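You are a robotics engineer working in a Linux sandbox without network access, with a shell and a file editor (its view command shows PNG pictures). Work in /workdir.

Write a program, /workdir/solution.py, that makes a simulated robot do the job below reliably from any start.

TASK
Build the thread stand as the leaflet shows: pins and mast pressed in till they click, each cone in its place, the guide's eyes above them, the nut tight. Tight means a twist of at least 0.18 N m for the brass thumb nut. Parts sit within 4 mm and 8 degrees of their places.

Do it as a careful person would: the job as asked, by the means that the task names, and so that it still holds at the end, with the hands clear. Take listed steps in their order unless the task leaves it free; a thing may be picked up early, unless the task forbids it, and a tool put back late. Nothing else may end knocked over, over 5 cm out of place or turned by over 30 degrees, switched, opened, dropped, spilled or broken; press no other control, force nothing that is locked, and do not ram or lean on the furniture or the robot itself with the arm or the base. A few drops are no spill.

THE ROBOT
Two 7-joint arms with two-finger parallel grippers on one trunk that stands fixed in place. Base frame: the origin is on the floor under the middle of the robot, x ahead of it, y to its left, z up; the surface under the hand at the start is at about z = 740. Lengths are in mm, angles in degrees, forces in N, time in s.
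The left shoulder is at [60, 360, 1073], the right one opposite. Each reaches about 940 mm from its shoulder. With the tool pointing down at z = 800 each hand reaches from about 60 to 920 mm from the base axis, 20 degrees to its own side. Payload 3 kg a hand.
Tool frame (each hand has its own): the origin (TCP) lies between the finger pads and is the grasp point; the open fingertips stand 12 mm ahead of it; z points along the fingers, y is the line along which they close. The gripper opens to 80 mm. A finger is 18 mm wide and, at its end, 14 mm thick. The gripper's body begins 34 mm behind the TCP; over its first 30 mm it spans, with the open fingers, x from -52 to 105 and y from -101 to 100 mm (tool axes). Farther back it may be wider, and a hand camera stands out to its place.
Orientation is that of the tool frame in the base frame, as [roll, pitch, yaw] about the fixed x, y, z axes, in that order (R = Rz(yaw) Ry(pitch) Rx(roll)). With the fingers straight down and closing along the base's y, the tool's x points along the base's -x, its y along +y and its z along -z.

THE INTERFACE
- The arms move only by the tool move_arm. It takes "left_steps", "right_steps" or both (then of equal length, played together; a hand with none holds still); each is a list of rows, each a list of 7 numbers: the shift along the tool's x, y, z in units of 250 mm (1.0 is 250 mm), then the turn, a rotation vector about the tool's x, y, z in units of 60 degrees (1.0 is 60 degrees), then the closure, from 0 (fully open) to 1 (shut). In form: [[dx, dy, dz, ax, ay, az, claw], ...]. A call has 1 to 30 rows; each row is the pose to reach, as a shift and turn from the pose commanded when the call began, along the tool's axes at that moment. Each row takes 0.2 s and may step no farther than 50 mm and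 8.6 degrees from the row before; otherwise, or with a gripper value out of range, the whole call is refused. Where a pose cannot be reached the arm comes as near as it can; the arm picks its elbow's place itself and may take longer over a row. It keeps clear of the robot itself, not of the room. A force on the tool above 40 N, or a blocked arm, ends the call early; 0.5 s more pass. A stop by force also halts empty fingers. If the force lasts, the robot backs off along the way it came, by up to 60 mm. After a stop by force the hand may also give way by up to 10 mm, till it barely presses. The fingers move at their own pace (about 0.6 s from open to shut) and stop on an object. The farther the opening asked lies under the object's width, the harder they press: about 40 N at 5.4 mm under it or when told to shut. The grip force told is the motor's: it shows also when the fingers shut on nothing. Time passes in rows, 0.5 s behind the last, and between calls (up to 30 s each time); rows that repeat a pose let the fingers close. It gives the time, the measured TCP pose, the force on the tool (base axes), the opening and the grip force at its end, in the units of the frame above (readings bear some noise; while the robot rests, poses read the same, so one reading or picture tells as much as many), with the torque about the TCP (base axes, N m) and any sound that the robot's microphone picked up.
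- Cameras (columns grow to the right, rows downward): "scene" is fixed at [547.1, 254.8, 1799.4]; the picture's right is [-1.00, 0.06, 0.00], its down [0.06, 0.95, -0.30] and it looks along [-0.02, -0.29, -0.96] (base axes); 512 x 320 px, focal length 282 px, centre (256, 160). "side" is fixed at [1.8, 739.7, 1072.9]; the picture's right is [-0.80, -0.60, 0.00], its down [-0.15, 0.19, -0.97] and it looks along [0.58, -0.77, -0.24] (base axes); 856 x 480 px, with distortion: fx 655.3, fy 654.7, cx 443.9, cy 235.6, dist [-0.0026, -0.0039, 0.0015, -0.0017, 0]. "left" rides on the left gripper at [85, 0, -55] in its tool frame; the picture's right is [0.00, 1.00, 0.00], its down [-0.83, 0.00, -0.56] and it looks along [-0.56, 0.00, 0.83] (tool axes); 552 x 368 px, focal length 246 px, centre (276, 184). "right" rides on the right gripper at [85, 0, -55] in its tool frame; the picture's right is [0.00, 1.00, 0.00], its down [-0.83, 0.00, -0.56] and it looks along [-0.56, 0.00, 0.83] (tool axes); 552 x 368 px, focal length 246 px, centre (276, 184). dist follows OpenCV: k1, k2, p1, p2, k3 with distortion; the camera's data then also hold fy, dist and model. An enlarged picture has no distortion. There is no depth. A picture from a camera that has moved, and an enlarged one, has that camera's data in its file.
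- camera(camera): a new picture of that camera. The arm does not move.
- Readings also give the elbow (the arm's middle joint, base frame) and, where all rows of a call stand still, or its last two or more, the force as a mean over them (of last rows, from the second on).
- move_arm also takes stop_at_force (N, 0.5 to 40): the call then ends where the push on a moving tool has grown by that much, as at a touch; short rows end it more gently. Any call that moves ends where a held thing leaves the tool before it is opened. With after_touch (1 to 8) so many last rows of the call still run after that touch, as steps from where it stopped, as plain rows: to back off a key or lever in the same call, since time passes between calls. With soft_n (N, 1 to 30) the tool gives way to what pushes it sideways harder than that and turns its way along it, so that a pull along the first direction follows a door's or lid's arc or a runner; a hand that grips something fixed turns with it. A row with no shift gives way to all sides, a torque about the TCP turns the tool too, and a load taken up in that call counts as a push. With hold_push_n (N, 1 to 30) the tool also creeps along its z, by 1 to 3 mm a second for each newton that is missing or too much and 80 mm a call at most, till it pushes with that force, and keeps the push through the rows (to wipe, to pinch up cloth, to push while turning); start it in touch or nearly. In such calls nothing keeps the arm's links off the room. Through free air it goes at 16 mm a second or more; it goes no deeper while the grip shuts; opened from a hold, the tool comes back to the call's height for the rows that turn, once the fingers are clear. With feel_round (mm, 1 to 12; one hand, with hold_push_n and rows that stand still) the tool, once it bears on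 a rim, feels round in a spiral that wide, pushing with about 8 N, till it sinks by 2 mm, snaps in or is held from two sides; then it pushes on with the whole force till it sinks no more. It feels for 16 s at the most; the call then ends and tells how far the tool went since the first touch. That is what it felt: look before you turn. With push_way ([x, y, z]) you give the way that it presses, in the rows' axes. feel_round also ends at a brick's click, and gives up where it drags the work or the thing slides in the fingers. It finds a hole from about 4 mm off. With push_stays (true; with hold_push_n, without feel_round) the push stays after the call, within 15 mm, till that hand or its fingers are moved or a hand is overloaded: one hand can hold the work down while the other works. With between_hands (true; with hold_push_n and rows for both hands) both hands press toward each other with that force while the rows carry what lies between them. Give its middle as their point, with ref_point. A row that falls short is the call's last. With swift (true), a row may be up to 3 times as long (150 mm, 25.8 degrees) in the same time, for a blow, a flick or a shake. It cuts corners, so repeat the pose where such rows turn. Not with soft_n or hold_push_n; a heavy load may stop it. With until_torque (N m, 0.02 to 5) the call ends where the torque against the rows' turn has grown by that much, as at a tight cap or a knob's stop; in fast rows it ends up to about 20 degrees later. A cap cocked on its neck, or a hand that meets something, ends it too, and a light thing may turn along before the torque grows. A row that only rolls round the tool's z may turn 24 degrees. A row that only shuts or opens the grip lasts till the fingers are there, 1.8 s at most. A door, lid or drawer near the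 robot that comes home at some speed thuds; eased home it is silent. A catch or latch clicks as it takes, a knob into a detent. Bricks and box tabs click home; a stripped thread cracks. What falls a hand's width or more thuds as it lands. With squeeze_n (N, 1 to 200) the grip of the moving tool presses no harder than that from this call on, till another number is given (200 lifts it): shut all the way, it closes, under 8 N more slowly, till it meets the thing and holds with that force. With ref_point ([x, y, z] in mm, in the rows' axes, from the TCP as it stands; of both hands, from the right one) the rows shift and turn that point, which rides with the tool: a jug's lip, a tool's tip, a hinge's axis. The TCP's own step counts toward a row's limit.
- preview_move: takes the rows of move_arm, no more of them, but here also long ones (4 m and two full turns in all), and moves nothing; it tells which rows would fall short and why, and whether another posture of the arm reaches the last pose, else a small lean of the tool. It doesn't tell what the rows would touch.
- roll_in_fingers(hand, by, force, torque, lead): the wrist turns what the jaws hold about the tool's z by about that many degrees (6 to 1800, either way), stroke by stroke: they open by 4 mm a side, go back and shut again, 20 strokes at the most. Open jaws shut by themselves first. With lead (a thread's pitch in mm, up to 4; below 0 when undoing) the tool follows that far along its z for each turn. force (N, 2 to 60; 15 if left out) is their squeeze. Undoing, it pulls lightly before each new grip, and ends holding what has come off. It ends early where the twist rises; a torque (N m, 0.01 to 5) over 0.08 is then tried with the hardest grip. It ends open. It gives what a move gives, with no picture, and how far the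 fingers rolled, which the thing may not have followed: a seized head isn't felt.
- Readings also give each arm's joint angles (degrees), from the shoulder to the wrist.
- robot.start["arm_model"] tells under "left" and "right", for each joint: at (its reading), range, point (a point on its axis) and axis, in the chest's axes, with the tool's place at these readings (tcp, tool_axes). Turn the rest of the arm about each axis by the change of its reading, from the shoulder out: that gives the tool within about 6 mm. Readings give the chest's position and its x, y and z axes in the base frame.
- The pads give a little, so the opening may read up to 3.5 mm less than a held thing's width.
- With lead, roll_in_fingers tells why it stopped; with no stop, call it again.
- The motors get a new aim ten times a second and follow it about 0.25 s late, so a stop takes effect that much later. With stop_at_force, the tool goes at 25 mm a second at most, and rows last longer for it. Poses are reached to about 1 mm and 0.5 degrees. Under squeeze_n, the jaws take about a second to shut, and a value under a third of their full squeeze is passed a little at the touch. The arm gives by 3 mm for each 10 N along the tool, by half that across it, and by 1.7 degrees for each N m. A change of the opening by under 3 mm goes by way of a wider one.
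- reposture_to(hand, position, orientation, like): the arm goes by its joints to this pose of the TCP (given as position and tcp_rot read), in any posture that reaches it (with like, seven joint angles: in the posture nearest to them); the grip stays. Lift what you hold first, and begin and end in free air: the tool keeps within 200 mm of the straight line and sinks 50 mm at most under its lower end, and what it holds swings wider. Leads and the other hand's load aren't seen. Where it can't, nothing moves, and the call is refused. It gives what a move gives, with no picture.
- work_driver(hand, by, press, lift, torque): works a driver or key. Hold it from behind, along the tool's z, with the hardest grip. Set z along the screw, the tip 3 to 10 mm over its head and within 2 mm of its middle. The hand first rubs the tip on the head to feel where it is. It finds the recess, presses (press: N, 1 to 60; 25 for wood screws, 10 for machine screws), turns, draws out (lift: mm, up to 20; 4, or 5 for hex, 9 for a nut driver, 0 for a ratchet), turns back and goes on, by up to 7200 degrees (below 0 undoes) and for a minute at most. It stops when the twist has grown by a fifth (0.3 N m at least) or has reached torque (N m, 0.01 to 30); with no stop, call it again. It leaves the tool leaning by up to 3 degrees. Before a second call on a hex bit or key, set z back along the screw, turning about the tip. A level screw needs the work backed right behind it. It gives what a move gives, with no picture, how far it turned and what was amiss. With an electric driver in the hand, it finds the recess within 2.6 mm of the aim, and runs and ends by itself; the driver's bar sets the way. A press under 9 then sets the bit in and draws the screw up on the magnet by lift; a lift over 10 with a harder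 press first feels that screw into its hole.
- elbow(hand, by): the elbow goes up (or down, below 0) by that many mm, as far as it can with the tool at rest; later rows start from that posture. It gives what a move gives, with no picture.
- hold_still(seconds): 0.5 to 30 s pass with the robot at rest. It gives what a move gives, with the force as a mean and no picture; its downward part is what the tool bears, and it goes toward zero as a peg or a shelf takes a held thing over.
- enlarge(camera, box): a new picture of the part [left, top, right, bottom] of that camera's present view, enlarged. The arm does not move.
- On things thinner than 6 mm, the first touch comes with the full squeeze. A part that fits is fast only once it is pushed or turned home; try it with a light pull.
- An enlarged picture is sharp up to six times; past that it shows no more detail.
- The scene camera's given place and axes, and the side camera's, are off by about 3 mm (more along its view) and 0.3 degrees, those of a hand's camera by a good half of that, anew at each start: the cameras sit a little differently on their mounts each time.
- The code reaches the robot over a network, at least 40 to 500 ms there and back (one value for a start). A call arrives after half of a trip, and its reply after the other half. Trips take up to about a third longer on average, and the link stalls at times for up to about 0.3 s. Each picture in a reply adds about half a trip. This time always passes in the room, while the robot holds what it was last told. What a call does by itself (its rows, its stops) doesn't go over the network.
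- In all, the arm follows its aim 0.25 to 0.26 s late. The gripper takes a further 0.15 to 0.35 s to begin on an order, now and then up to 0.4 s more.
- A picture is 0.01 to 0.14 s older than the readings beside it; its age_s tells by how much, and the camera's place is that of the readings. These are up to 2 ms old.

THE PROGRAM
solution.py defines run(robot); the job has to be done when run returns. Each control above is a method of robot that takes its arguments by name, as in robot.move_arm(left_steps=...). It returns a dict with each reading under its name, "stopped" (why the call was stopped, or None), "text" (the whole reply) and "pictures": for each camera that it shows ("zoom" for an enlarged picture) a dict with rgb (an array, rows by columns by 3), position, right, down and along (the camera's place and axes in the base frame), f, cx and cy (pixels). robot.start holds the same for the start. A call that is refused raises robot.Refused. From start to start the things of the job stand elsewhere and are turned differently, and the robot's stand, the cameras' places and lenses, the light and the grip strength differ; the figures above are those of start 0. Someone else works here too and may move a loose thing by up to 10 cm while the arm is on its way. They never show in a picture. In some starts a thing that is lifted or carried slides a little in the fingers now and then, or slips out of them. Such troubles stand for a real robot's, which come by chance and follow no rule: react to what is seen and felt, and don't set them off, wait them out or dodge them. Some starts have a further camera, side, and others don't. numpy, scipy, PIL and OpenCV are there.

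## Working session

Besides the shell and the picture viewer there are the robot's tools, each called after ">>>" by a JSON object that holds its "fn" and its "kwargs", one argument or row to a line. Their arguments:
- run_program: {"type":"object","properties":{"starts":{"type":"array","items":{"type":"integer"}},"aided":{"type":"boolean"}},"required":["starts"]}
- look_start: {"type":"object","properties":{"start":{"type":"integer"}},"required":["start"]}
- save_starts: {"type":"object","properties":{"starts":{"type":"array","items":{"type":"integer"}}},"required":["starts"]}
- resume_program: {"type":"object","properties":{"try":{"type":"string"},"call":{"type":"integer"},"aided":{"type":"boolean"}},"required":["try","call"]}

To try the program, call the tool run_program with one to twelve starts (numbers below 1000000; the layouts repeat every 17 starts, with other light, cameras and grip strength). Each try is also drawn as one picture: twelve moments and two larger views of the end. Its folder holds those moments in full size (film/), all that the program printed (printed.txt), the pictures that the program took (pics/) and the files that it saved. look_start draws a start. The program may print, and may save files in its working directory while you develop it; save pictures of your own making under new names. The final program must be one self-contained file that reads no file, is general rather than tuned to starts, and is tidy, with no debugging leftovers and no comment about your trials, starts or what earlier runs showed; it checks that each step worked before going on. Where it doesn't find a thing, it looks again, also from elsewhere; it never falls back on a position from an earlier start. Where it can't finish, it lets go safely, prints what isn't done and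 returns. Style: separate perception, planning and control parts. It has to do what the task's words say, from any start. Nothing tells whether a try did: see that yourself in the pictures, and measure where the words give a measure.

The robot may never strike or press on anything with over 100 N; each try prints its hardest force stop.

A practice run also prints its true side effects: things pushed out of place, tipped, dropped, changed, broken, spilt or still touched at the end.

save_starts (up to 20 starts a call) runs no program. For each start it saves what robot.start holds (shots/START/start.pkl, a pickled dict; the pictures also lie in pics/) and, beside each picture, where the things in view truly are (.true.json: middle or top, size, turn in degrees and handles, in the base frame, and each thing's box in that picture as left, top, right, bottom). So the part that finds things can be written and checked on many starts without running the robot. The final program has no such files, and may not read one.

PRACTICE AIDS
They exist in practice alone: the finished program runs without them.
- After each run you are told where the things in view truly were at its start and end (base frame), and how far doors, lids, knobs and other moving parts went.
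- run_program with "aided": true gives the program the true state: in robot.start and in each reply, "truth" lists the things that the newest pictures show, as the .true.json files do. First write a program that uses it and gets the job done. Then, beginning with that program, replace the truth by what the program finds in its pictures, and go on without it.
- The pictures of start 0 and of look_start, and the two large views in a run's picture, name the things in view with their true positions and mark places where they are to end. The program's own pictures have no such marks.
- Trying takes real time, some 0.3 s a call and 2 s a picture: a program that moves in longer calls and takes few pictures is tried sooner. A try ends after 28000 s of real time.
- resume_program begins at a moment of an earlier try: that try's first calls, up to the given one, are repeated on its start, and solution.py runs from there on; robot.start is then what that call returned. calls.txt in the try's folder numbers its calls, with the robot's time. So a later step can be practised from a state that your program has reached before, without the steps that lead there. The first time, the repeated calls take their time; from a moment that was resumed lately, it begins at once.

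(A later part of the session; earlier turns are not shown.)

```bash
cd /workdir; cat src/50_arm.py src/55_room.py
```

```text
# ======================================================================================
# Planning: what the arms reach
# ======================================================================================

FULL_OPENING = 80.0
DOWN = np.diag([-1.0, 1.0, -1.0, 1.0])      # fingers down, camera toward the robot


class Arm:
    """The joints of one arm. All methods work on many postures at once."""

    def __init__(self, model, chest):
        self.rest = np.array(model["at"], float)
        self.low, self.high = np.array(model["range"], float).T
        self.points = apply(chest, model["point"])
        self.axes = unit(model["axis"]) @ chest[:3, :3].T
        self.tool = chest @ pose(np.array(model["tool_axes"]).T, model["tcp"])
        self.roll_sign = float(np.sign(self.axes[6] @ self.tool[:3, 2]))
        self.elbow_limit = -np.inf      # the least y that the elbow should have
        self.skews = [np.cross(np.eye(3), axis) for axis in self.axes]

    def forward(self, q):
        """Tool poses, joint axes and joint places."""
        R, t = np.tile(np.eye(3), (len(q), 1, 1)), np.zeros((len(q), 3))
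        axes, points = [], []
        for axis, point, K, angle in zip(self.axes, self.points, self.skews, np.radians(q - self.rest).T):
            axes.append(R @ axis)
            points.append(R @ point + t)
            R = R @ (np.eye(3) + np.sin(angle)[:, None, None] * K + (1 - np.cos(angle))[:, None, None] * (K @ K))
            t = points[-1] - R @ point
        T = np.tile(np.eye(4), (len(q), 1, 1))
        T[:, :3, :3], T[:, :3, 3] = R, t
        return T @ self.tool, np.stack(axes, 1), np.stack(points, 1)

    @staticmethod
    def _jacobian(T, axes, points):
        return np.concatenate([np.cross(axes, T[:, None, :3, 3] - points) / 300, axes], 2).transpose(0, 2, 1)

    def _wish(self, q, axes, points):
        """A change of the joints toward the rest, off their limits, and of the elbow away from the wall."""
        crowding = np.maximum(self.low + 25 - q, 0) - np.maximum(q - self.high + 25, 0)
        inward = np.cross(axes, points[:, 3:4] - points)[..., 1] * (np.arange(7) < 3)
        too_far = np.maximum(self.elbow_limit - points[:, 3, 1:2], 0)
        return np.radians(0.25 * crowding + (self.rest - q) * [0.03, 0.03, 0.1, 0, 0.03, 0, 0]) + inward * too_far / 250 ** 2

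    def approach(self, q, goals, rounds, steered=True):
        """Postures nearer to the goals. Unsteered, the joints turn as little as they can, as the robot's do."""
        for _ in range(rounds):
            T, axes, points = self.forward(q)
            J, wish = self._jacobian(T, axes, points), steered * self._wish(q, axes, points)[..., None]
            miss = np.c_[(goals - T)[:, :3, 3] / 300, np.cross(T[:, :3, :3], goals[:, :3, :3], axis=1).sum(2) / 2]
            gain = np.linalg.solve(J @ J.transpose(0, 2, 1) + 1e-3 * np.eye(6), miss[..., None] - J @ wish)
            step = np.degrees(wish + J.transpose(0, 2, 1) @ gain)[..., 0]
            q = np.clip(q + step / np.maximum(np.abs(step).max(1, keepdims=True) / 25, 1), self.low, self.high)
        return q

    def solve(self, goals):
        """The postures that are reached by moving from the rest to the goals, and the strain of each."""
        goals = np.asarray(goals)
        lean, roll = lean_and_roll(self.tool, goals)
        both = np.concatenate([goals, goals])
        lean, roll = np.vstack([lean, lean]), np.r_[roll, roll - 360 * np.where(roll > 0, 1, -1)]
        q = np.tile(self.rest, (len(both), 1))
        for share in np.linspace(0.1, 1, 10):
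            q = self.approach(q, part_way(self.tool, both, lean, roll, share), 2)
        q = self.approach(q, both, 6)
        strain = self.strain(q, both).reshape(2, -1)
        best, index = strain.argmin(0), np.arange(len(goals))
        return q.reshape(2, -1, 7)[best, index], strain[best, index]

    def follow(self, posture, poses, steered=True):
        """The postures on the way from this one through the poses."""
        postures = [posture[None]]
        for T in poses:
            postures.append(self.approach(postures[-1], T[None], 3, steered))
        return np.vstack(postures[1:])

    def strain(self, q, goals):
        """0 for an easy posture, 1 at the verge of what is sensible, more beyond."""
        T, axes, points = self.forward(q)
        off = np.linalg.norm((T - goals)[:, :3, 3], axis=1) + 100 * np.abs((T - goals)[:, :3, :3]).max((1, 2))
        margin = np.minimum(q - self.low, self.high - q).min(1)
        agility = np.linalg.svd(self._jacobian(T, axes, points), compute_uv=False)[:, -1]
        return np.max([0 * off, (35 - margin) / 27, (0.35 - agility) / 0.2, np.where(off > 6, 2 + off / 100, 0)], 0)

    def elbows(self, q):
        return self.forward(q)[2][:, 3]

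    def balls(self, q):
        """Middles and radii of balls that cover the wrist, the forearm, which bulges to one side, and the elbow."""
        _, axes, points = self.forward(q)
        back, aside, radii = np.array([(0, 0, 68), (0, 72, 64), (70, 76, 56), (140, 52, 60), (210, 12, 66), (285, 0, 68)], float).T
        forearm = points[:, 5:6] + back[:, None] * axes[:, 4:5] + aside[:, None] * axes[:, 5:6]
        elbow = points[:, 3:4] + np.array([[-52], [52]]) * axes[:, 3:4]
        return np.concatenate([forearm, elbow], 1), np.r_[radii, 68, 68]


def lean_and_roll(start, goals):
    """For each goal, the turn (base axes) that brings the tool's z there, and the roll round it that is left."""
    axis = np.cross(start[:3, 2], goals[:, :3, 2])
    lean = unit(axis) * np.degrees(np.arctan2(np.linalg.norm(axis, axis=1), goals[:, :3, 2] @ start[:3, 2]))[:, None]
    x = Rotation.from_rotvec(lean, degrees=True).apply(start[:3, 0])
    return lean, np.degrees(np.arctan2(-(x * goals[:, :3, 1]).sum(1), (x * goals[:, :3, 0]).sum(1)))


def part_way(start, goals, lean, roll, share):
    """The poses that share of the way from start to the goals, leaning and rolling as given."""
    share = np.reshape(share, (-1, 1))
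    leaned = Rotation.from_rotvec(lean * share, degrees=True).as_matrix()
    rolled = Rotation.from_rotvec(roll[:, None] * share * Z, degrees=True).as_matrix()
    T = np.tile(np.eye(4), (len(leaned), 1, 1))
    T[:, :3, :3] = leaned @ start[:3, :3] @ rolled
    T[:, :3, 3] = start[:3, 3] + share * (goals[:, :3, 3] - start[:3, 3])
    return T


def line(start, goal, pace, roll_near=0.0):
    """Poses on the straight way to the goal, at most pace mm and 7.5 degrees apart.

    The tool rolls that way round which comes nearest to roll_near.
    """
    lean, roll = lean_and_roll(start, goal[None])
    roll = roll_near + wrap(roll - roll_near)
    count = int(np.ceil(max(norm((goal - start)[:3, 3]) / pace, (norm(lean) + abs(roll[0])) / 7.5, 1)))
    return list(part_way(start, goal[None], lean, roll, np.arange(1, count + 1) / count))


# ======================================================================================
# Planning: keeping clear of things
# ======================================================================================

FAR = 40.0                      # clearances are not told apart beyond this
ZONE = np.array([560.0, 630.0])     # how far behind and beside the mat's middle the room is free


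class Room:
    """What a hand has to keep clear of: points of things, the floor and the walls."""

    def __init__(self, floor, clouds):
        self.floor = floor
        self.points = np.vstack([np.full((1, 3), 1e5), *clouds]).astype(np.float32)
        self.tree = cKDTree(self.points)

    @classmethod
    def of(cls, scene, but=(), more=()):
        clouds = [apply(thing.T, thing.shape.points) for thing in scene.things if thing not in but]
        return cls(scene.floor, [scene.clutter, *clouds, *more])

    def to_things(self, shape, poses):
        """The least distance from the shape to any thing, for each pose."""
        low, high = shape.points.min(0) - FAR, shape.points.max(0) + FAR
        distances = np.full(len(poses), FAR)
        for i, T in enumerate(poses):
            near = self.points[((self.points - apply(T, shape.middle).astype(np.float32)) ** 2).sum(1) < (shape.radius + FAR) ** 2]
            near = (near - T[:3, 3]) @ T[:3, :3]
            near = near[((near > low) & (near < high)).all(1)]
            if len(near):
                distances[i] = min(shape.distance(near).min(), FAR)
        return distances

    def to_floor(self, shape, poses):
        """The least height of the shape above the floor, or its distance to a wall, for each pose."""
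        poses = np.asarray(poses)
        points = shape.corners @ poses[:, :3, :3].transpose(0, 2, 1) + poses[:, None, :3, 3]
        return np.minimum(points[..., 2] - self.floor.height(points, 2.0), self._to_walls(points)).min(1)

    def _to_walls(self, points):
        x, y, _ = np.moveaxis(points - self.floor.mat[:3, 3], -1, 0)
        return np.minimum(ZONE[0] - x, ZONE[1] + y)

    def to_arm(self, arm, postures):
        """The least distance from the forearm to anything, for each posture."""
        middles, radii = arm.balls(postures)
        distances = np.minimum(self.tree.query(middles, distance_upper_bound=150)[0], self._to_walls(middles) + 10)
        return (np.minimum(distances, middles[..., 2] - TABLE_HEIGHT) - radii).min(1)

    def to_hand(self, poses, opening):
        return np.minimum(self.to_things(PALM, poses) - 2, self.to_things(fingers(round(opening)), poses))

    def to_all(self, arm, posture, T):
        """The least distance of the open hand and its forearm to anything."""
        return min(self.to_hand([T], FULL_OPENING)[0], self.to_floor(PALM, [T])[0], self.to_floor(fingers(FULL_OPENING), [T])[0],
                   self.to_arm(arm, posture[None])[0] + 10)


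def arm_cloud(arm, posture, tool, opening):
    """Points on a hand and its forearm."""
    middles, radii = arm.balls(posture[None])
    ball = unit(Box((-1, 1), (-1, 1), (-1, 1)).surface(0.35))
    return np.vstack([apply(tool, PALM.points), apply(tool, fingers(round(opening)).points), *(m + r * ball for m, r in zip(middles[0], radii))])


def parking(side, floor):
    """Where the hand of that side (1 is left) waits, out of the other's way."""
    return shift(380, max(side * 540, floor.mat[1, 3] - ZONE[1] + 130), 1120) @ DOWN


@dataclass
class Load:
    thing: Thing
    held: np.ndarray        # its pose in the tool frame
    width: float


def route(arm, posture, start, goal, room, opening, load=None, margin=22.0, lowest=880.0):
    """Poses that lead up from the start, across at the lowest free height, and down to the goal.

    Gives them with their least clearance, which is the margin or more if any route has that.
    """
    final = arm.solve([goal])[0][0]
    roll = arm.roll_sign * (final[6] - posture[6])

    def clearances(poses):
        shapes = [(PALM, poses), (fingers(round(opening)), poses)] + ([(load.thing.shape, [T @ load.held for T in poses])] if load else [])
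        return np.min([np.minimum(room.to_things(*s), room.to_floor(*s)) for s in shapes], 0)

    def crossings(a, b):
        straight = line(a, b, 45, roll)
        yield straight
        ends = arm.approach(np.array([posture, final]), np.array([a, b]), 8)
        by_joints = arm.forward(np.linspace(*ends, len(straight) + 4)[1:-1])[0]
        yield [pose(T[:3, :3], p) for T, p in zip(by_joints, np.linspace(a[:3, 3], b[:3, 3], len(by_joints) + 2)[1:])] + [b]
        yield [*by_joints, b]
        for x in (-110, -10):
            bow = np.sin(np.linspace(0, np.pi, len(straight) + 1)[1:]) * (room.floor.mat[0, 3] + x - (a[0, 3] + b[0, 3]) / 2)
            yield [shift(offset) @ T for offset, T in zip(bow, straight)]

    allowed = np.minimum(clearances([start, goal]) - 3, margin)
    best = (-np.inf, [])
    for height in np.arange(max(min(start[2, 3], goal[2, 3]), lowest), 1290, 35):
        a, b = (at_height(T, max(height, T[2, 3])) for T in (start, goal))
        up, down = line(start, a, 40), line(b, goal, 40)
        shortfall = min((clearances(up) - allowed[0]).min(), (clearances(down) - allowed[1]).min(), 0)
        for across in crossings(a, b):
            clear = min(clearances(across).min(), margin + shortfall)
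            if clear > best[0]:
                poses = filled([start] + up + across + down)
                postures = arm.follow(posture, poses)
                strain = arm.strain(postures, np.array(poses)).max()
                if strain < 2:
                    clear = min(clear, room.to_arm(arm, postures).min() + 10, margin - 20 * (strain - 1.3))
                    best = max(best, (clear, poses), key=lambda b: b[0])
            if best[0] >= margin:
                return best
    return best


def filled(poses):
    """The poses after the first, with more between those that lie over a row apart and without repeats."""
    return [T for A, B in zip(poses, poses[1:]) if sum(gap(A, B)) > 0.01 for T in line(A, B, 46)] or poses[-1:]


def looking_at(target, azimuth, slant, distance, off_axis=0.0):
    """The tool pose whose camera sees the target along that azimuth and slant from the vertical.

    The target shows by off_axis from the picture's middle toward the fingers.
    """
    T = turn(Z, azimuth) @ DOWN @ turn(Y, 34.2 - slant + off_axis)
    way = apply(turn(Z, azimuth), [np.sin(np.radians(slant)), 0, -np.cos(np.radians(slant))])
    T[:3, 3] = target - distance * way - T[:3, :3] @ CAMERA[:3, 3]
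    return T


def station(arm, room, target, azimuth, slant, distance):
    """A free pose within reach from which the camera looks at the target about that way, or None."""
    changes = sorted(((more, turned, share) for more in (0, 7, 14, 21, -10) for turned in (0, 20, -20, 40, -40) for share in (1, 0.88, 1.15)),
                     key=lambda c: abs(c[0]) + abs(c[1]) / 2 + 70 * abs(c[2] - 1))
    poses = [looking_at(target, azimuth + turned, slant + more, distance * share) for more, turned, share in changes]
    postures, strains = arm.solve(poses)
    return next((T for T, posture, strain in zip(poses, postures, strains) if strain < 0.9 and room.to_all(arm, posture, T) > 25), None)


def in_picture(tool, point):
    """Whether the hand camera's picture shows the point, well inside and off the fingers' sides."""
    x, y, depth = apply(inverse(tool @ CAMERA), point)
    return abs(x) < (0.7 if y < 0.1 * depth else 0.25) * depth and -0.65 * depth < y < 0.5 * depth


def sight(eye, target, subjects, blockers, reach=30.0):
    """The least share, over the subjects, of their edges round the target that can be seen from the eye."""
    shares = []
    for thing in subjects:
        points = apply(thing.T, thing.shape.edges(apply(inverse(thing.T), eye))[0])
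        distances = np.linalg.norm(points - target, axis=1)
        points = points[distances < distances.min(initial=1e3) + reach]
        others = [b for b in blockers if b[1] is not thing.shape or b[0] is not thing.T]
        shares.append(unhidden(points, eye, others).sum() / (len(points) + 1))
    return 0.7 * min(shares) + 0.3 * np.mean(shares)


def viewpoints(arm, now, target, subjects, blockers, room, eyes, slants=(50, 65, 80)):
    """Tool poses from which a free hand sees the subjects at the target, the best first.

    It is better to look from another side than the eyes that have looked already.
    """
    poses = [now] + [looking_at(target, azimuth, slant, distance, 18 if slant > 40 else 5)
                     for azimuth in range(0, 360, 20) for slant in slants for distance in (300, 390, 480)]
    postures, strains = arm.solve(poses)
    rated = []
    for T, posture, strain in zip(poses, postures, strains):
        eye = (T @ CAMERA)[:3, 3]
        if strain > 0.9 or not in_picture(T, target) or norm(eye - target) > 500:
            continue
        clear = room.to_all(arm, posture, T)
        if clear > 25:
            apart = min([np.sin(np.radians(angle_between(eye - target, other - target))) for other in eyes], default=1)
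            effort = 0.3 * strain + (FAR - clear) / 100 + norm(eye - target) / 1500 + (0.12 + gap(T, now)[0] / 4000) * (T is not now)
            rated.append((effort - 1.5 * sight(eye, target, subjects, blockers) - 0.9 * apart, T))
    return [T for _, T in sorted(rated, key=lambda r: r[0])]
```

```bash
cd /workdir; cat src/60_grasps.py src/70_hand.py
```

```text
# ======================================================================================
# Planning: how to take a part from where it lies to where it belongs
# ======================================================================================

SPARE = 14.0        # how much wider than a part the fingers open
HOVER = 55.0        # how far above a grasp the hand stops to look


@dataclass(eq=False)
class Grasp:
    T: np.ndarray       # the tool's pose in the part's frame
    cost: float
    width: float = 0.0
    pitch: float = 0.0


@dataclass(eq=False)
class Seat:
    """Where a part is to end, relative to the base."""
    T: np.ndarray
    depth: float = 0.0          # how far the part goes down from its first touch
    slide: float = 0.0          # how far it may slide down by itself
    host: Thing = None          # what it goes into or onto


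@dataclass(eq=False)
class Plan:
    hand: object
    grasp: Grasp
    part: np.ndarray            # the part's pose, turned round its axis to suit the grasp
    way_out: np.ndarray         # a shift that frees the part before it is lifted
    goal: np.ndarray            # its pose at the end, turned likewise
    slide: float
    cost: float


def _axial(height, pitch, back=0.0, cost=0.0, aside=0.0):
    return Grasp(shift(aside, 0, height) @ DOWN @ turn(Y, pitch) @ shift(0, 0, -back), cost + back / 30, pitch=pitch)


def _tip_drop(pitch):
    """How far the lowest corner of a finger lies under the TCP."""
    return FINGERTIP * np.cos(np.radians(pitch)) + 9 * abs(np.sin(np.radians(pitch)))


@lru_cache(maxsize=None)
def grasps(kind):
    """The grasps that suit a kind of part, the best first."""
    both = lambda *pitches: [sign * p for p in pitches for sign in (1, -1)]
    if kind.shape is PIN:
        options = [_axial(82, 0)] + [_axial(80, p, 9.6 + (90 - abs(p)) / 6, 0.5) for p in both(90, 80)]
    elif kind.shape is DISC:
        options = [_axial(_tip_drop(p) + low, p, 0, c + low / 5, 3 * (p > 30)) for low in (1, 2.5) for p, c in ((40, 0), (46, 0.1), (0, 0), (20, 0.1))]
    elif kind.shape is INSERT:
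        options = [_axial(h, p, b, abs(p) / 200 + abs(h - 25) / 50) for h in (20, 25, 30) for p in [0] + both(20, 35, 50, 65, 80, 95) for b in (0, 4)]
    elif kind.shape is CONE:
        options = [_axial(h, p, b, abs(p) / 200) for h in (50, 58, 66, 74, 82) for p in [0] + both(20, 35, 50, 65, 80, 96) for b in (0, 5)]
    elif kind.shape is MAST:
        options = [_axial(h, p, b, abs(abs(p) - 90) / 200 + abs(h - 170) / 200) for h in (140, 170, 205) for p in both(50, 70, 90) + [110] for b in (3.5, 7.5)]
    elif kind.shape is GUIDE:
        options = [_axial(_tip_drop(p) + 1, p, 0, abs(p) / 60) for p in [0] + both(20, 35)]
        options = [Grasp(shift(0, -40) @ turn(Z, yaw) @ g.T, g.cost + extra) for g in options for yaw, extra in ((-90, 0), (90, 0.15))]
    else:
        options = [_axial(15.5, 0), _axial(17.5, 0, cost=0.2)] + [_axial(9.5, p, b, 0.2) for p in both(25, 45, 65, 90) for b in (4, 7)]
    for grasp in options:
        x, y, z = apply(inverse(grasp.T), kind.shape.surface(2.0)).T
        grasp.width = 2 * np.abs(y[(np.abs(x) < 9) & (z > -5) & (z < FINGERTIP)]).max(initial=0)
    clear = lambda g: PALM.distance(apply(inverse(g.T), kind.shape.points)).min() > 4
    return sorted((g for g in options if g.width and clear(g)), key=lambda g: g.cost)


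def spins(kind):
    return [turn(Z, angle) for angle in np.arange(0, 360, kind.symmetry or 15)]


def upright_spin(thing):
    """The thing's pose; a round one is turned so that its x lies in the upright plane through its axis."""
    T = thing.T
    if thing.kind.symmetry or abs(T[2, 2]) > 0.999:
        return T
    y = unit(np.cross(Z, T[:3, 2]))
    return pose(np.c_[np.cross(y, T[:3, 2]), y, T[:3, 2]], T[:3, 3])


def ways_out(thing, room):
    """Shifts after which the thing can be lifted straight up, the shortest first."""
    def clearance(way):
        return room.to_things(thing.shape, [shift(*way) @ raised(thing.T, h) for h in (0, 6, 12, 20, 30, 45, 60)]).min()

    wanted = min(room.to_things(thing.shape, [thing.T])[0] - 1.5, 2)
    if clearance(np.zeros(3)) >= wanted:
        return [np.zeros(3)]
    ways = [apply(turn(Z, angle), [length, 0, 2]) for length in (20, 35, 55) for angle in range(0, 360, 45)]
    passable = lambda way: room.to_things(thing.shape, [shift(*way * s) @ thing.T for s in (0.3, 0.6)]).min() >= min(wanted, 0)
    return [way for way in ways if clearance(way) >= 3 and passable(way)][:4] or [np.zeros(3)]


def crowding(clearance):
    return np.where(clearance < 2, np.inf, 1.2 * np.exp((2 - clearance) / 6))


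def reach_costs(hand, poses, room):
    poses = np.asarray(poses)
    postures, strains = hand.arm.solve(poses)
    lean = np.degrees(np.arccos(np.clip(-poses[:, 2, 2], -1, 1)))
    to_other = hand.side * (poses[:, 1, 3] - 150 * poses[:, 1, 2] - parking(-hand.side, room.floor)[1, 3])
    costs = (strains + lean / 250 + np.abs(postures[:, 6] - hand.arm.rest[6]) / 700 + np.maximum(400 - to_other, 0) / 200
             + crowding(room.to_arm(hand.arm, postures) / 2))
    return np.where((strains > 1) | (to_other < 240), np.inf, costs)


def _cheapest(hand, poses, room, extra_cost, limit):
    """Cost, index and details of the best of the tool poses; extra_cost gives the rest of a pose's cost and the details."""
    best = (limit, None, None)
    if len(poses):
        costs = reach_costs(hand, poses, room)
        for i in np.argsort(costs):
            if costs[i] >= best[0]:
                break
            extra, details = extra_cost(i)
            if costs[i] + extra < best[0]:
                best = (costs[i] + extra, i, details)
    return best


def _off_floor(room, poses, opening):
    return (room.to_floor(fingers(round(opening)), poses) > 0.5) & (room.to_floor(PALM, poses) > 5)


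def plan_transfer(hands, scene, thing, goals, seat=None, suits=lambda grasp: True):
    """The cheapest way to take the thing to one of the goals, or None."""
    host = seat.host if seat and seat.host.kind.name != "base" else None
    pick_room, place_room = Room.of(scene, but=[thing]), Room.of(scene, but=[thing, host])
    itself = Room(scene.floor, [apply(thing.T, thing.shape.points)])
    its_host = Room(scene.floor, [apply(host.T, host.shape.surface(2.0))] if host else [])
    exits = ways_out(thing, pick_room)
    parts = np.array([upright_spin(thing) @ spin for spin in spins(thing.kind)])
    ends = np.array([goal @ spin for goal in goals for spin in spins(thing.kind)])
    levels = np.array([0, 6, 12, 18, 24, 34, 46, 60, 80, 105])
    levels = levels[levels <= (seat.depth if seat else 0) + 46]
    best = None
    for grasp in filter(suits, grasps(thing.kind)):
        opening = min(grasp.width + SPARE, FULL_OPENING)
        lever = apply(grasp.T, [0, 0, 3]) - thing.shape.middle
        cost = grasp.cost + norm((thing.T[:3, :3] @ lever)[:2]) / 60 * (thing.shape is CONE)
        picks = parts[_off_floor(pick_room, parts @ grasp.T, opening)]

        def pick_cost(i):
            path = [raised(picks[i] @ grasp.T, h) for h in (0, 10, 22, 36, HOVER)]
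            if itself.to_hand(path, opening).min() < 1.5:
                return np.inf, None
            clear = pick_room.to_hand(path, opening).min()
            outs = [pick_room.to_hand([shift(*way) @ T for T in path], grasp.width).min() if way.any() else FAR for way in exits]
            return crowding(min(clear, max(outs))), exits[int(np.argmax(outs))]

        def place_cost(i):
            path = [raised(ends[i] @ grasp.T, h) for h in levels]
            clear = np.where(_off_floor(place_room, path, opening) & (its_host.to_things(PALM, path) > 3), place_room.to_hand(path, opening), 0)
            costs = crowding(np.minimum.accumulate(clear[::-1])[::-1]) + np.where(levels <= (seat.slide if seat else 0), levels / 40, np.inf)
            return costs.min(), levels[costs.argmin()]

        for hand in hands:
            limit = (best.cost if best else 8.0) - cost
            first, pick, way_out = _cheapest(hand, picks @ grasp.T, pick_room, pick_cost, limit)
            if pick is not None:
                second, place, slide = _cheapest(hand, ends @ grasp.T, place_room, place_cost, limit - first)
                if place is not None:
                    best = Plan(hand, grasp, picks[pick], way_out, ends[place], slide, cost + first + second)
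    return best


def free_spots(scene, thing, count=3):
    """Upright poses on the mat, with much room round them and not far from the thing."""
    places = scene.floor.places(25.0)
    places = places[scene.floor.height(places, -45) == scene.floor.mat[2, 3]]
    points = Room.of(scene, but=[thing]).points
    room = np.minimum(cKDTree(points[:, :2]).query(places[:, :2])[0], 100)
    merit = room - np.linalg.norm(places - thing.middle, axis=1) / 12
    spots = []
    for i in np.argsort(-merit):
        if room[i] > thing.shape.points[:, 0].max() + 15 and len(spots) < count and all(norm(places[i] - s[:3, 3]) > 70 for s in spots):
            spots.append(shift(*places[i]))
    return spots


# ======================================================================================
# Control: the hands
# ======================================================================================


class Trouble(Exception):
    """A step did not work. The job looks again and tries anew."""


class Body:
    """The robot and its latest readings."""

    def __init__(self, robot):
        self.robot, self.readings = robot, dict(robot.start)
        self.sounds = ""

    def call(self, control, **arguments):
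        try:
            reply = getattr(self.robot, control)(**arguments)
        except self.robot.Refused as refusal:
            raise Trouble(f"{control} was refused: {refusal}") from refusal
        self.readings.update(reply)
        self.sounds += str(reply.get("heard") or "")
        return reply


class Hand:
    def __init__(self, body, name):
        self.body, self.name = body, name
        self.side = 1 if name == "left" else -1
        start = body.robot.start
        self.arm = Arm(start["arm_model"][name], pose(np.array(start["chest axes"]).T, start["chest position"]))
        self.calibration = Calibration()
        self.asked_opening = FULL_OPENING
        self.load = None

    def reading(self, key):
        return np.array(self.body.readings[f"{self.name}_{key}"], float)

    @property
    def T(self):
        rotation = Rotation.from_euler("xyz", self.reading("tcp_rot"), degrees=True).as_matrix()
        return self.calibration.frame @ pose(rotation, self.reading("position"))

    @property
    def joints(self):
        return self.reading("joint angles")

    @property
    def opening(self):
        return float(self.reading("opening"))

    @property
    def cloud(self):
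        return arm_cloud(self.arm, self.joints, self.T, self.opening)

    @property
    def in_own_view(self):
        return [(self.T, fingers(round(self.opening)))]

    @property
    def blockers(self):
        return [(self.T, PALM)] + self.in_own_view

    def rows(self, poses):
        back, claw = inverse(self.T), 1 - self.asked_opening / FULL_OPENING
        return [np.r_[(back @ T)[:3, 3] / 250, turn_vector(back @ T) / 60, claw].tolist() for T in poses]

    def play(self, poses, **options):
        """Moves through poses that lie a row apart. Gives the reason for a stop, if there was one."""
        poses, stop = list(poses), None
        while poses and not stop:
            poses = line(self.T, poses[0], 47) + poses[1:]
            count = len(poses) if len(poses) <= 23 else 20
            stop = self.body.call("move_arm", **{f"{self.name}_steps": self.rows(poses[:count])}, **options)["stopped"]
            poses = poses[count:]
            self.check_load()
        return stop

    def cruise(self, poses):
        """Plays a way through free air, and sets the elbow right wherever it would stray."""
        postures, stop = self.arm.follow(self.joints, poses), None
        while poses and not stop:
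            drift = self.arm.elbows(self.arm.follow(self.joints, poses, steered=False)) - self.arm.elbows(postures)
            astray = np.flatnonzero(np.linalg.norm(drift, axis=1) > np.where(drift[:, 1] < 0, 28, 45))
            count = astray[0] + 1 if len(astray) else len(poses)
            stop = self.play(poses[:count] + poses[count - 1:count])
            if len(astray) and not stop:
                self.take_posture(postures[count - 1])
            poses, postures = poses[count:], postures[count:]
        return stop

    def take_posture(self, posture):
        self.body.call("reposture_to", hand=self.name, position=self.reading("position").tolist(),
                       orientation=self.reading("tcp_rot").tolist(), like=posture.tolist())
        self.check_load()

    def check_load(self):
        if self.load:
            self.load.thing.T = self.T @ self.load.held
            if self.opening < 0.7 * self.load.width - 2:
                name, self.load = self.load.thing.kind.name, None
                raise Trouble(f"the {name} slipped out of the fingers")

    def move(self, goal, pace=35.0, rest=0, **options):
        return self.play(line(self.T, goal, pace) + [goal] * rest, **options)

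    def feel_to(self, goal, pace=5.0, force=6.0):
        """Moves slowly and stops at a touch. Gives how far from the goal it ended."""
        for _ in range(2):
            before = self.reading("force")
            if not self.move(goal, pace, stop_at_force=force) or norm(self.reading("force") - before) > 2:
                break
        return gap(self.T, goal)[0]

    def settle(self, goal, within=0.35):
        for _ in range(4):
            distance, angle = gap(self.T, goal)
            if distance < within and angle < 0.5:
                return
            self.move(between(self.T, goal, 1.0 if distance > 2 else 0.8), 8, rest=1)

    def open_to(self, opening):
        self.load, self.asked_opening = None, min(opening, FULL_OPENING)
        self.play([self.T])

    def shut(self):
        self.asked_opening = 0.0
        self.play([self.T])

    def picture(self, box):
        return self.body.call("enlarge", camera=self.name, box=[float(b) for b in box])["pictures"]["zoom"]

    def box_for(self, points):
        """The part of this hand's picture that shows the points."""
        size = np.array([552.0, 368.0])
        q = apply(inverse(self.T @ CAMERA), points)
        u = np.clip(size / 2 + 246 * q[:, :2] / np.maximum(q[:, 2:], 20), 0, size)
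        reach = np.clip(0.56 * (np.ptp(u, axis=0) / size).max(), 1 / 12, 0.499) * size
        middle = np.clip((u.min(0) + u.max(0)) / 2, reach, size - reach)
        return [*(middle - reach), *(middle + reach)]
```

```bash
cd /workdir; cat src/75_crew.py src/80_finder.py; cat dev/debug.py dev/dry.py
```

```text
# ======================================================================================
# Control: both hands, going about the table and looking at it
# ======================================================================================

WIDE_BOX = (92, 0, 460, 245.33)     # the part of a hand camera's picture that the fingers leave free

# Where the camera looks, from the mat's middle with y toward the hand's own side; its heading, slant and distance.
OVERVIEW = [((-37, 50), 0, 2, 381), ((281, 50), 0, 26, 424), ((281, 245), 0, 26, 424), ((281, 440), 0, 26, 424),
            ((-37, 440), 0, 2, 381), ((-37, 245), 0, 2, 381), ((204, 366), 80, 45, 440), ((-35, 125), -90, 14, 310),
            ((15, 106), -165, 9, 335)]
SECOND_OVERVIEW = [((x, y), 0, slant, 400) for x, slant, ys in ((-80, 2, (340, 140, -60)), (260, 22, (-60, 140, 340))) for y in ys]


class Crew:
    def __init__(self, robot):
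        self.body = Body(robot)
        self.hands = [Hand(self.body, "left"), Hand(self.body, "right")]
        self.scene = None

    def set_scene(self, mat):
        self.scene = Scene(mat)
        for hand in self.hands:
            hand.arm.elbow_limit = mat[1, 3] - ZONE[1] + 200

    def other(self, hand):
        return self.hands[hand is self.hands[0]]

    def room_for(self, hand, with_other=True):
        more = [self.other(hand).cloud] if with_other else []
        return Room.of(self.scene, but=[hand.load.thing] if hand.load else [], more=more)

    def route(self, hand, goal):
        opening = hand.opening if hand.load else max(hand.opening, hand.asked_opening)
        return route(hand.arm, hand.joints, hand.T, goal, self.room_for(hand), opening, hand.load)

    def parking(self, hand):
        return parking(hand.side, self.scene.floor)

    def in_way(self, hand, goal):
        """Whether the other arm is near where this one is to go."""
        postures = hand.arm.solve([goal])[0]
        room = Room(self.scene.floor, [self.other(hand).cloud])
        return min(room.to_hand([goal, raised(goal, -60)], FULL_OPENING).min(), room.to_arm(hand.arm, postures)[0]) < 30

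    def travel(self, hand, goal, may_ask=True):
        """Goes to the goal through free air; the other hand makes way if it has to."""
        other = self.other(hand)
        may_ask = may_ask and not other.load and gap(other.T, self.parking(other))[0] > 30
        clear, poses = (0, []) if may_ask and self.in_way(hand, goal) else self.route(hand, goal)
        if may_ask and (clear < 20 or max(T[2, 3] for T in poses) > max(hand.T[2, 3], goal[2, 3], 1000) + 80):
            if self.route(other, self.parking(other))[0] < 12:
                self.park(hand)
            self.park(other)
            clear, poses = self.route(hand, goal)
        if clear < 5:
            raise Trouble(f"the {hand.name} hand finds no free way")
        stop = hand.cruise(poses)
        if not stop and not self.arrived(hand, goal):
            stop = hand.move(goal, rest=1, stop_at_force=15)
        if stop or not self.arrived(hand, goal):
            raise Trouble(f"the {hand.name} hand did not get through ({stop})")

    @staticmethod
    def arrived(hand, goal):
        distance, angle = gap(hand.T, goal)
        return distance < 6 and angle < 3

    def park(self, hand):
        goal = self.parking(hand)
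        if not self.arrived(hand, goal):
            self.travel(hand, goal, may_ask=False)
        easy = hand.arm.solve([goal])[0][0]
        if np.abs(hand.joints - easy).max() > 45 and not hand.load:
            hand.take_posture(easy)

    def frame(self, hand, points):
        """A view of these points from where the hand is."""
        return View(hand.picture(hand.box_for(points)), hand.calibration, hand.in_own_view + self.other(hand).blockers)

    def look(self, hand, point, half):
        return self.frame(hand, around(point, half))

    def among(self, views, thing):
        """The views, with all other known things as blockers."""
        views = [copy.copy(view) for view in views]
        for view in views:
            view.blockers = view.blockers + self.scene.blockers(but=[thing])
        return views

    def tour(self, hand, looks):
        """Wide pictures, one for each look that the hand can reach: a target, an azimuth, a slant and a distance."""
        pictures = []
        for look in looks:
            goal = station(hand.arm, self.room_for(hand, with_other=False), *look)
            if goal is not None:
                self.travel(hand, goal)
                pictures.append(hand.picture(WIDE_BOX))
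        return pictures

    def overview(self, hand, looks=OVERVIEW):
        """Pictures of the hand's side of the table."""
        self.park(self.other(hand))
        middle, side = self.scene.floor.mat[:3, 3], hand.side
        return self.tour(hand, [(middle + [x, side * y, 0], side * azimuth, *rest) for (x, y), azimuth, *rest in looks])

    def watch(self, hand, target, subjects, eyes, half, **options):
        """A view of the target that the free hand takes from a good place."""
        other = self.other(hand)
        blockers = self.scene.blockers() + other.blockers
        room = Room.of(self.scene, more=[other.cloud + height * Z for height in (-60, 0, 60)])
        for goal in viewpoints(hand.arm, hand.T, target, subjects, blockers, room, eyes, **options)[:4]:
            if not self.arrived(hand, goal):
                clear, poses = self.route(hand, goal)
                if clear < 15 or hand.cruise(poses) or gap(hand.T, goal)[0] > 40:
                    continue
            return self.look(hand, target, half)
        return None

    def look_over(self, hand, place):
        """Wide views of the floor round a place, from three sides."""
        return [View(picture, hand.calibration) for picture in self.tour(hand, [(place, azimuth, 18, 370) for azimuth in (-70, 0, 70)])]


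# ======================================================================================
# Control: finding the things, at the start and whenever one is not where it was
# ======================================================================================

STOCK = {"base": 1, "block": 1, "red cone": 1, "yellow cone": 1, "blue cone": 1, "leaflet": 1, "mast": 1,
         "guide": 1, "disc": 3, "insert": 3, "nut": 1}


class Finder:
    def __init__(self, crew):
        self.crew = crew

    @property
    def scene(self):
        return self.crew.scene

    def begin(self):
        """Finds the mat, calibrates the hand cameras on it and finds all things."""
        crew, pictures = self.crew, self.crew.body.robot.start["pictures"]
        mat = find_mat([View(pictures[name]) for name in ("scene", "left", "right") if name in pictures])
        if mat is None:
            raise Trouble("the mat is not to be seen")
        crew.set_scene(mat)
        for hand in crew.hands:
            hand.move(at_height(hand.T, max(hand.T[2, 3], 1080)))
        pictures = {hand: crew.overview(hand) for hand in crew.hands}
        views = [View(picture) for hand in crew.hands for picture in pictures[hand]]
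        mat = fit_edges(MAT, mat, views, 25, prior([30, 30, 0.1], [0.01, 0.01, 4]), finest=2.5).T
        for hand in crew.hands:
            hand.calibration = calibrate(pictures[hand], mat)
        views = [View(picture, hand.calibration) for hand in crew.hands for picture in pictures[hand]]
        crew.set_scene(fit_edges(MAT, mat, views, 4, prior([5, 5, 0.01], [0.01, 0.01, 1]), finest=1.5).T)
        self.take_stock(views)
        self.scene.find_clutter(views)
        self.complete()

    def take_stock(self, views, names=STOCK, near=None, radius=0.0):
        """Adds to the scene what it lacks of these things and the views show."""
        scene = self.scene
        for name in names:
            kind, count = KINDS[name], STOCK.get(name, 3) - len(scene.all(name))
            if count <= 0:
                continue
            if name == "leaflet":
                T = find_leaflet(scene.floor, views)
                scene.things += [] if T is None else [Thing(kind, T)]
                continue
            places = scene.floor.places(4.0 * kind.grain, near, radius)
            found = scene.find(kind, views, count, places=places, lift=CRADLE_HEIGHT * (name == "mast"))
            if name == "mast":
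                for thing in found or scene.find(kind, views, places=places):
                    thing.T = refit_mast(thing.T, [v for v in views if v.shows(apply(thing.T, MAST.core)).any()]).T
            elif name == "block" and found:
                scene.things += [Thing(KINDS["pin"], found[0].T @ shift(*hole)) for hole in BLOCK_HOLES]
            elif name == "base" and found:
                found[0].built_in = True

    def missing(self):
        return [name for name, count in {**STOCK, "pin": 3}.items() if len(self.scene.all(name)) < count]

    def complete(self):
        """Looks from other places for what has not been found, or not surely."""
        for thing in [t for t in self.scene.things if t.rating < SURE and t.kind.name not in ("leaflet", "block")]:
            self.find_again(thing, everywhere=False)
        if self.missing():
            self.search_everywhere()

    def search_everywhere(self):
        """Each hand looks over the table anew, from places between its first ones and beyond the middle."""
        crew, views = self.crew, []
        for hand in crew.hands:
            views += [View(picture, hand.calibration) for picture in crew.overview(hand, SECOND_OVERVIEW)]
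        self.take_stock(views, self.missing())

    def find_again(self, thing, hand=None, everywhere=True):
        """Finds a thing that is not where it was. Gives it, or None."""
        crew, scene, name = self.crew, self.scene, thing.kind.name
        place = np.r_[thing.middle[:2], scene.floor.mat[2, 3]]
        hand = hand or crew.hands[int(place[1] < 0)]
        views = crew.look_over(hand, place)
        if name == "base":
            return self.find_base(views, place)
        scene.things.remove(thing)
        known = list(scene.things)
        self.take_stock(views, [name], place, 220)
        if everywhere and len(scene.things) == len(known):
            self.search_everywhere()
        return next((t for t in scene.all(name) if t not in known), None)

    def find_base(self, views, place):
        scene, kind = self.scene, KINDS["base"]
        fits = search(kind, 0, Floor(scene.floor.mat), Floor(scene.floor.mat).places(12.0, place, 140), views, 8)
        fit = max(fits, key=lambda fit: fit.rating, default=None)
        if fit and fit.rating > LIKELY:
            scene.move_base(fit.T)
            return scene.base
        return None


# ---- development hooks ----
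import pickle, time, traceback, os, sys
cv2.setNumThreads(1)
_log = open('log.txt', 'w'); _S = dict(calls=0, n=0, job=None, cpu=time.process_time())
def L(*a):
    _log.write(' '.join(str(np.round(x, 2) if isinstance(x, (np.ndarray, float)) else x) for x in a) + '\n'); _log.flush()
_print = print
def print(*a):
    L('PRINT', *a)
    if not str(a[0]).endswith(': done'): _print(*a)
_call = Body.call
def _traced(self, control, **k):
    r = _call(self, control, **k); _S['calls'] += 1
    if control != 'enlarge':
        h = 'left' if 'left_steps' in k or k.get('hand') == 'left' else 'right'
        opts = {a: b for a, b in k.items() if 'steps' not in a and a not in ('push_way', 'like', 'position', 'orientation', 'hand')}
        extra = [l for l in r['text'].split('\n') if not l.startswith(('left_', 'right_', 'chest', 'time', 'truth', 'left joints', 'right joints', 'stopped', 'stops so far'))]
        L(f"  c{_S['calls']} t{r['time']:.0f}", h[0], control[:4], len(k.get(h + '_steps', [])), opts or '', r[h + '_position'], 'F', r[h + '_force'], 'op', r[h + '_opening'], 'ey', round(r[h + '_elbow'][1]), r['stopped'] or '', ' | '.join(extra)[:200])
    return r
Body.call = _traced
def _draw(view, shape, T):
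    im = (255 * (view.rgb / 255.) ** .7).astype(np.uint8)
    e = EdgeSearch(shape, T, view, 6, T[:3, 3])
    if e.count:
        for u, w in zip(view.project(e.points), e.support(max(1.2, .5 * view.scale(T[:3, 3])))):
            cv2.circle(im, (int((u[0] - .5) * 16), int((u[1] - .5) * 16)), 14, (0, 255, 255) if w > 0.35 else (255, 0, 0), -1, cv2.LINE_AA, 4)
    return im[::-1, ::-1]
def _truth(kind, T):
    key = {'base': 'stand base', 'red cone': 'red', 'yellow cone': 'yellow', 'blue cone': 'blue'}.get(kind.name, kind.name)
    c = apply(T, kind.shape.middle); t = [o for o in _S['job'].crew.body.readings.get('truth') or [] if key in o['name']]
    if not t: return ''
    o = min(t, key=lambda o: norm(c - o['centre'])); return f"ERR {np.round(c - o['centre'], 1)} tilt {o['tilt']}"
def _wrap(name):
    f = globals()[name]
    def g(*a, **k):
        fit = f(*a, **k); kind = a[0].kind if isinstance(a[0], Thing) else a[0]
        T0 = a[0].T if isinstance(a[0], Thing) else a[1] @ a[2] if name == 'refit_held' else a[1]
        views = [x for x in a if isinstance(x, list)][0]; _S['n'] += 1; tag = f"f{_S['n']:03d}_{name[6:]}_{kind.name.replace(' ', '')}"
        d = difference(fit.T, T0, kind.shape)
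        L(tag, f'r {fit.rating:.2f} seen {fit.seen:.2f} at', fit.T[:3, 3], 'd', d[:3], np.degrees(d[3:]), f'tilt {angle_between(fit.T[:3, 2], Z):.1f}', _truth(kind, fit.T))
        os.makedirs('fits', exist_ok=True)
        cv2.imwrite(f'fits/{tag}.jpg', np.hstack([_draw(v, kind.shape, fit.T) for v in views])[..., ::-1])
        pickle.dump(dict(kind=kind.name, T0=T0, T=fit.T, tool=a[1] if name == 'refit_held' else None, views=[_pack(v) for v in views]), open(f'fits/{tag}.pkl', 'wb'))
        return fit
    globals()[name] = g
def _shape_name(s):
    return next((k.name for k in KINDS.values() if k.shape is s), 'palm' if s is PALM else 2 * abs(s.solids[0].high[1]) if hasattr(s.solids[0], 'high') else None)
def _pack(v):
    return dict(png=cv2.imencode('.png', v.rgb)[1], camera=v.camera, told=v.told, f=v.f, centre=v.centre, level=v.level, blockers=[(T, _shape_name(s)) for T, s in v.blockers])
for _n in ('refit_loose', 'refit_post', 'refit_held', 'refit_on_post'): _wrap(_n)
_plan = plan_transfer
def plan_transfer(hands, scene, thing, goals, *a):
    t0 = time.process_time(); p = _plan(hands, scene, thing, goals, *a)
    L('PLAN', thing.kind.name, thing.middle, 'direct' if a else 'detour', None if p is None else f"{p.hand.name} cost {p.cost:.2f} pitch {p.grasp.pitch} h {p.grasp.T[2,3]:.0f} slide {p.slide} out {p.way_out.round()} pick y {heading((p.part@p.grasp.T)[:3,1]):.0f} place y {heading((p.goal@p.grasp.T)[:3,1]):.0f}", f'{time.process_time()-t0:.0f}s')
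    return p
_stock = Finder.take_stock
def _stock2(self, views, *a, **k):
    old = list(self.scene.things); _stock(self, views, *a, **k); _S['n'] += 1
    pickle.dump(dict(views=[_pack(v) for v in views], mat=self.scene.floor.mat, args=a, known=[(t.kind.name, t.T) for t in old]), open(f"stock{_S['n']:03d}.pkl", 'wb'))
    for t in self.scene.things:
        if t not in old: L('FOUND', t.kind.name, f'{t.rating:.2f}', t.middle, f'tilt {angle_between(t.T[:3, 2], Z):.0f} head {heading(t.T[:3, 0]):.1f}', _truth(t.kind, t.T))
Finder.take_stock = _stock2
_adv = Job.advance
def _advance(self, step):
    sc = self.scene
    L('STEP', step.title, 'call', _S['calls'], 'cpu', round(time.process_time() - _S['cpu']))
    pickle.dump(dict(calls=_S['calls'], mat=sc.floor.mat, clutter=sc.clutter, things=[(t.kind.name, t.T, t.rating, t.built_in) for t in sc.things],
                     done={s.title: sc.things.index(s.thing) for g in self.groups for s in g if s.thing},
                     hands=[(vars(h.calibration), h.asked_opening) for h in self.crew.hands], time=self.crew.body.readings['time'], arms=[vars(h.arm) for h in self.crew.hands]), open(f"state{_S['calls']:04d}.pkl", 'wb'))
    return _adv(self, step)
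Job.advance = _advance
_init = Job.__init__
def _init2(self, robot):
    _init(self, robot); _S['job'] = self
    if robot.start['time'] > 1:
        s = pickle.load(open(RESUME, 'rb'))
        for h, a in zip(self.crew.hands, s.get('arms', [])): h.arm.__dict__.update(a)
Job.__init__ = _init2
_begin = Finder.begin
def _begin2(self):
    job = _S['job']
    if job.crew.body.readings['time'] < 1: return _begin(self)
    s = pickle.load(open(RESUME, 'rb')); _S['calls'] = s['calls']; job.crew.set_scene(s['mat']); sc = job.scene; sc.clutter = s['clutter']
    sc.things = [Thing(KINDS[n], T, r, b) for n, T, r, b in s['things']]
    for g in job.groups:
        for st in g:
            if st.title in s['done']: st.thing = sc.things[s['done'][st.title]]
    for h, (c, o) in zip(job.crew.hands, s['hands']): h.calibration, h.asked_opening = Calibration(**c), o
Finder.begin = _begin2
_run = run
def run(robot):
    try: _run(robot)
    except Exception: L(traceback.format_exc()); _print(traceback.format_exc()[-600:])
    L('END cpu', round(time.process_time() - _S['cpu']))
"""kinematic dry run: python3 dev/dry.py [-v] [-s] N.."""
exec(open('/workdir/dev/lib.py').read())
import builtins
VERB='-v' in sys.argv; SURVEY='-s' in sys.argv
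class Fake:
    class Refused(Exception): pass
    def __init__(s,n):
        s.start=load(f'/workdir/shots/{n}/start'); st=s.start; ch=pose(np.array(st['chest axes']).T,st['chest position'])
        s.arm={h:Arm(st['arm_model'][h],ch) for h in ('left','right')}; s.q={h:s.arm[h].rest.copy() for h in s.arm}; s.op={h:80. for h in s.arm}; s.t=0; s.calls=0; s.pics=0; s.worst=0; s.ey=999; s.rep=0
    def T(s,h): return s.arm[h].forward(s.q[h][None])[0][0]
    def reply(s,**k):
        s.calls+=1; r=dict(stopped=None,text='',time=s.t)
        for h in s.arm:
            T=s.T(h); r.update({h+'_position':T[:3,3],h+'_tcp_rot':Rotation.from_matrix(T[:3,:3]).as_euler('xyz',degrees=True),h+'_joint angles':s.q[h],h+'_opening':s.op[h],h+'_force':[0,0,0],h+'_moment':[0,0,0]})
        r.update(k); return r
    def move_arm(s,**k):
        for h in s.arm:
            rows=k.get(h+'_steps')
            if not rows: continue
            T0=s.T(h); P=[T0@pose(Rotation.from_rotvec(np.array(r[3:6])*60,degrees=True).as_matrix(),np.array(r[:3])*250) for r in rows]
            for A,B in zip([T0]+P,P):
                d,a=gap(A,B); assert d<50 and a<8.6 and len(P)<=30,(d,a,len(P))
            Q=s.arm[h].follow(s.q[h],P+P[-1:],False); s.q[h]=Q[-1]; s.ey=min(s.ey,s.arm[h].balls(Q)[0][...,1].min()-68-JOB.scene.floor.mat[1,3]+650); s.t+=.2*len(P)+1
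            st=s.arm[h].strain(Q[:-1],np.array(P)).max()
            if st>1.6: say(f'   strain {st:.1f} {h}',P[-1][:3,3])
            c=rows[-1][6]; s.op[h]=80*(1-c) if c<.99 else JOB.handling.plan.grasp.width
            if VERB: say(f'  c{s.calls}',h[0],len(P),P[-1][:3,3],'q',s.q[h].round(0))
        return s.reply(heard='snap')
    def enlarge(s,camera,box):
        s.t+=.5; s.pics+=1; C=s.T(camera)@CAMERA; k=552/(box[2]-box[0])
        return s.reply(pictures={'zoom':dict(rgb=np.zeros((368,552,3),np.uint8),position=C[:3,3],right=C[:3,0],down=C[:3,1],along=C[:3,2],f=246*k,cx=(276-box[0])*k,cy=(184-box[1])*k)})
    def reposture_to(s,hand,like,**k): 
        A=s.arm[hand]; T=s.T(hand); q=A.approach(np.array([like]),T[None],8,False)[0]; s.worst=max(s.worst,gap(A.forward((q+s.q[hand])[None]/2)[0][0],T)[0] if abs(T[2,3]-1120)>2 else 0); s.q[hand]=q; s.rep+=1; s.t+=1.5; return s.reply()
    def roll_in_fingers(s,**k): return s.reply(stopped='the twist at the wrist rose to the torque asked for')
    def hold_still(s,**k): return s.reply()
def say(*a): builtins.print(*a,flush=True)
def print(*a):
    if not str(a[0]).endswith('done'): say('  PRINT',*a)
NOTE=[]
def _seen(shape,T,views,tag):
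    E=[EdgeSearch(shape,T,v,2,T[:3,3]) for v in views]; c=T@np.r_[shape.middle,1]
    sep=angle_between(views[0].eye-c[:3],views[1].eye-c[:3]) if len(views)>1 else 0
    NOTE.append(f"{tag}{'/'.join(str(e.count) for e in E)}"+(f'@{sep:.0f}' if tag=='H' else ''))
    return Fit(T,.7,sum(e.count for e in E)/sum(e.expected for e in E),np.eye(6),.7)
refit_loose=lambda t,v,*a,**k:_seen(t.shape,t.T,v,'B' if t.shape is BASE else 'L')
refit_post=lambda t,v,*a,**k:_seen(t.shape,t.T,v,'P')
refit_held=lambda k,tool,held,v,*a,**kw:_seen(k.shape,tool@held,v,'H')
refit_on_post=lambda k,T,d,v,*a,**kw:_seen(k.shape,T,v,'V')
def _begin(self):
    mat,things,cl=load(f'/workdir/data/scene{N}'); crew=self.crew; crew.set_scene(mat)
    for hand in crew.hands: hand.move(at_height(hand.T,max(hand.T[2,3],1080)))
    for hand in crew.hands: crew.overview(hand)
    if SURVEY: self.take_stock=lambda *a,**k:None; self.search_everywhere(); raise SystemError
    crew.scene.things=[Thing(KINDS[n],T,1,n=='base') for n,T in things]; crew.scene.clutter=cl
Finder.begin=_begin
_init=Job.__init__
def _i(self,r):
    global JOB; _init(self,r); JOB=self
Job.__init__=_i
_adv=Job.advance
def _a(self,step):
    NOTE.clear(); t0=time.time(); r=self.crew.body.robot; t1,c1=r.t,r.calls
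    try: _adv(self,step)
    finally:
        h=self.handling; p=h and h.plan
        if '-q' not in sys.argv or sys.exc_info()[0]: say(f' {step.title}:',p and f'{p.hand.name[0]}{p.cost:.1f} p{p.grasp.pitch} s{p.slide}'+(' detour' if type(h) is Handling else ''),' '.join(NOTE),f'{r.t-t1:.0f}s cpu{time.time()-t0:.0f}')
Job.advance=_a
_travel=Crew.travel
def _tr(self,hand,goal,**k):
    try: return _travel(self,hand,goal,**k)
    except Trouble as e:
        if not hasattr(e,'told'):
            e.told=1; o=self.other(hand); room=self.room_for(hand); free=self.room_for(hand,False)
            say('  FAIL',hand.name,k,hand.T[:3,3],hand.T[:3,2],'q',hand.joints.round(),'->',goal[:3,3],goal[:3,2],'q',hand.arm.solve([goal])[0][0].round(),'other',o.T[:3,3],'load',bool(hand.load),'op',hand.opening,hand.asked_opening)
            op=hand.opening if hand.load else max(hand.opening,hand.asked_opening)
            for nm,R in (('all',room),('free',free)):
                say('    ',nm,'route',round(route(hand.arm,hand.joints,hand.T,goal,R,op,hand.load)[0],1),'hand',R.to_hand([hand.T,raised(hand.T,40),raised(hand.T,80),raised(goal,80),raised(goal,40),goal],op).round(),'arm',R.to_arm(hand.arm,np.array([hand.joints,hand.arm.solve([goal])[0][0]])).round())
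            pickle.dump(dict(N=N,hand=hand.name,q=hand.joints,T=hand.T,goal=goal,points=room.points,mat=self.scene.floor.mat,op=op,load=hand.load and (hand.load.thing.kind.name,hand.load.held)),open(f'/tmp/fail{N}.pkl','wb'))
        raise
Crew.travel=_tr
def _rec(self,trouble): raise SystemError
Job.recover=_rec
for N in [int(a) for a in sys.argv[1:] if a[0]!='-']:
    r=Fake(N); say('== layout',N)
    try: run(r)
    except SystemError: pass
    say(f'   t {r.t:.0f} calls {r.calls} pics {r.pics} repostures {r.rep} stray {r.worst:.1f} wall {r.ey:.0f}')
```

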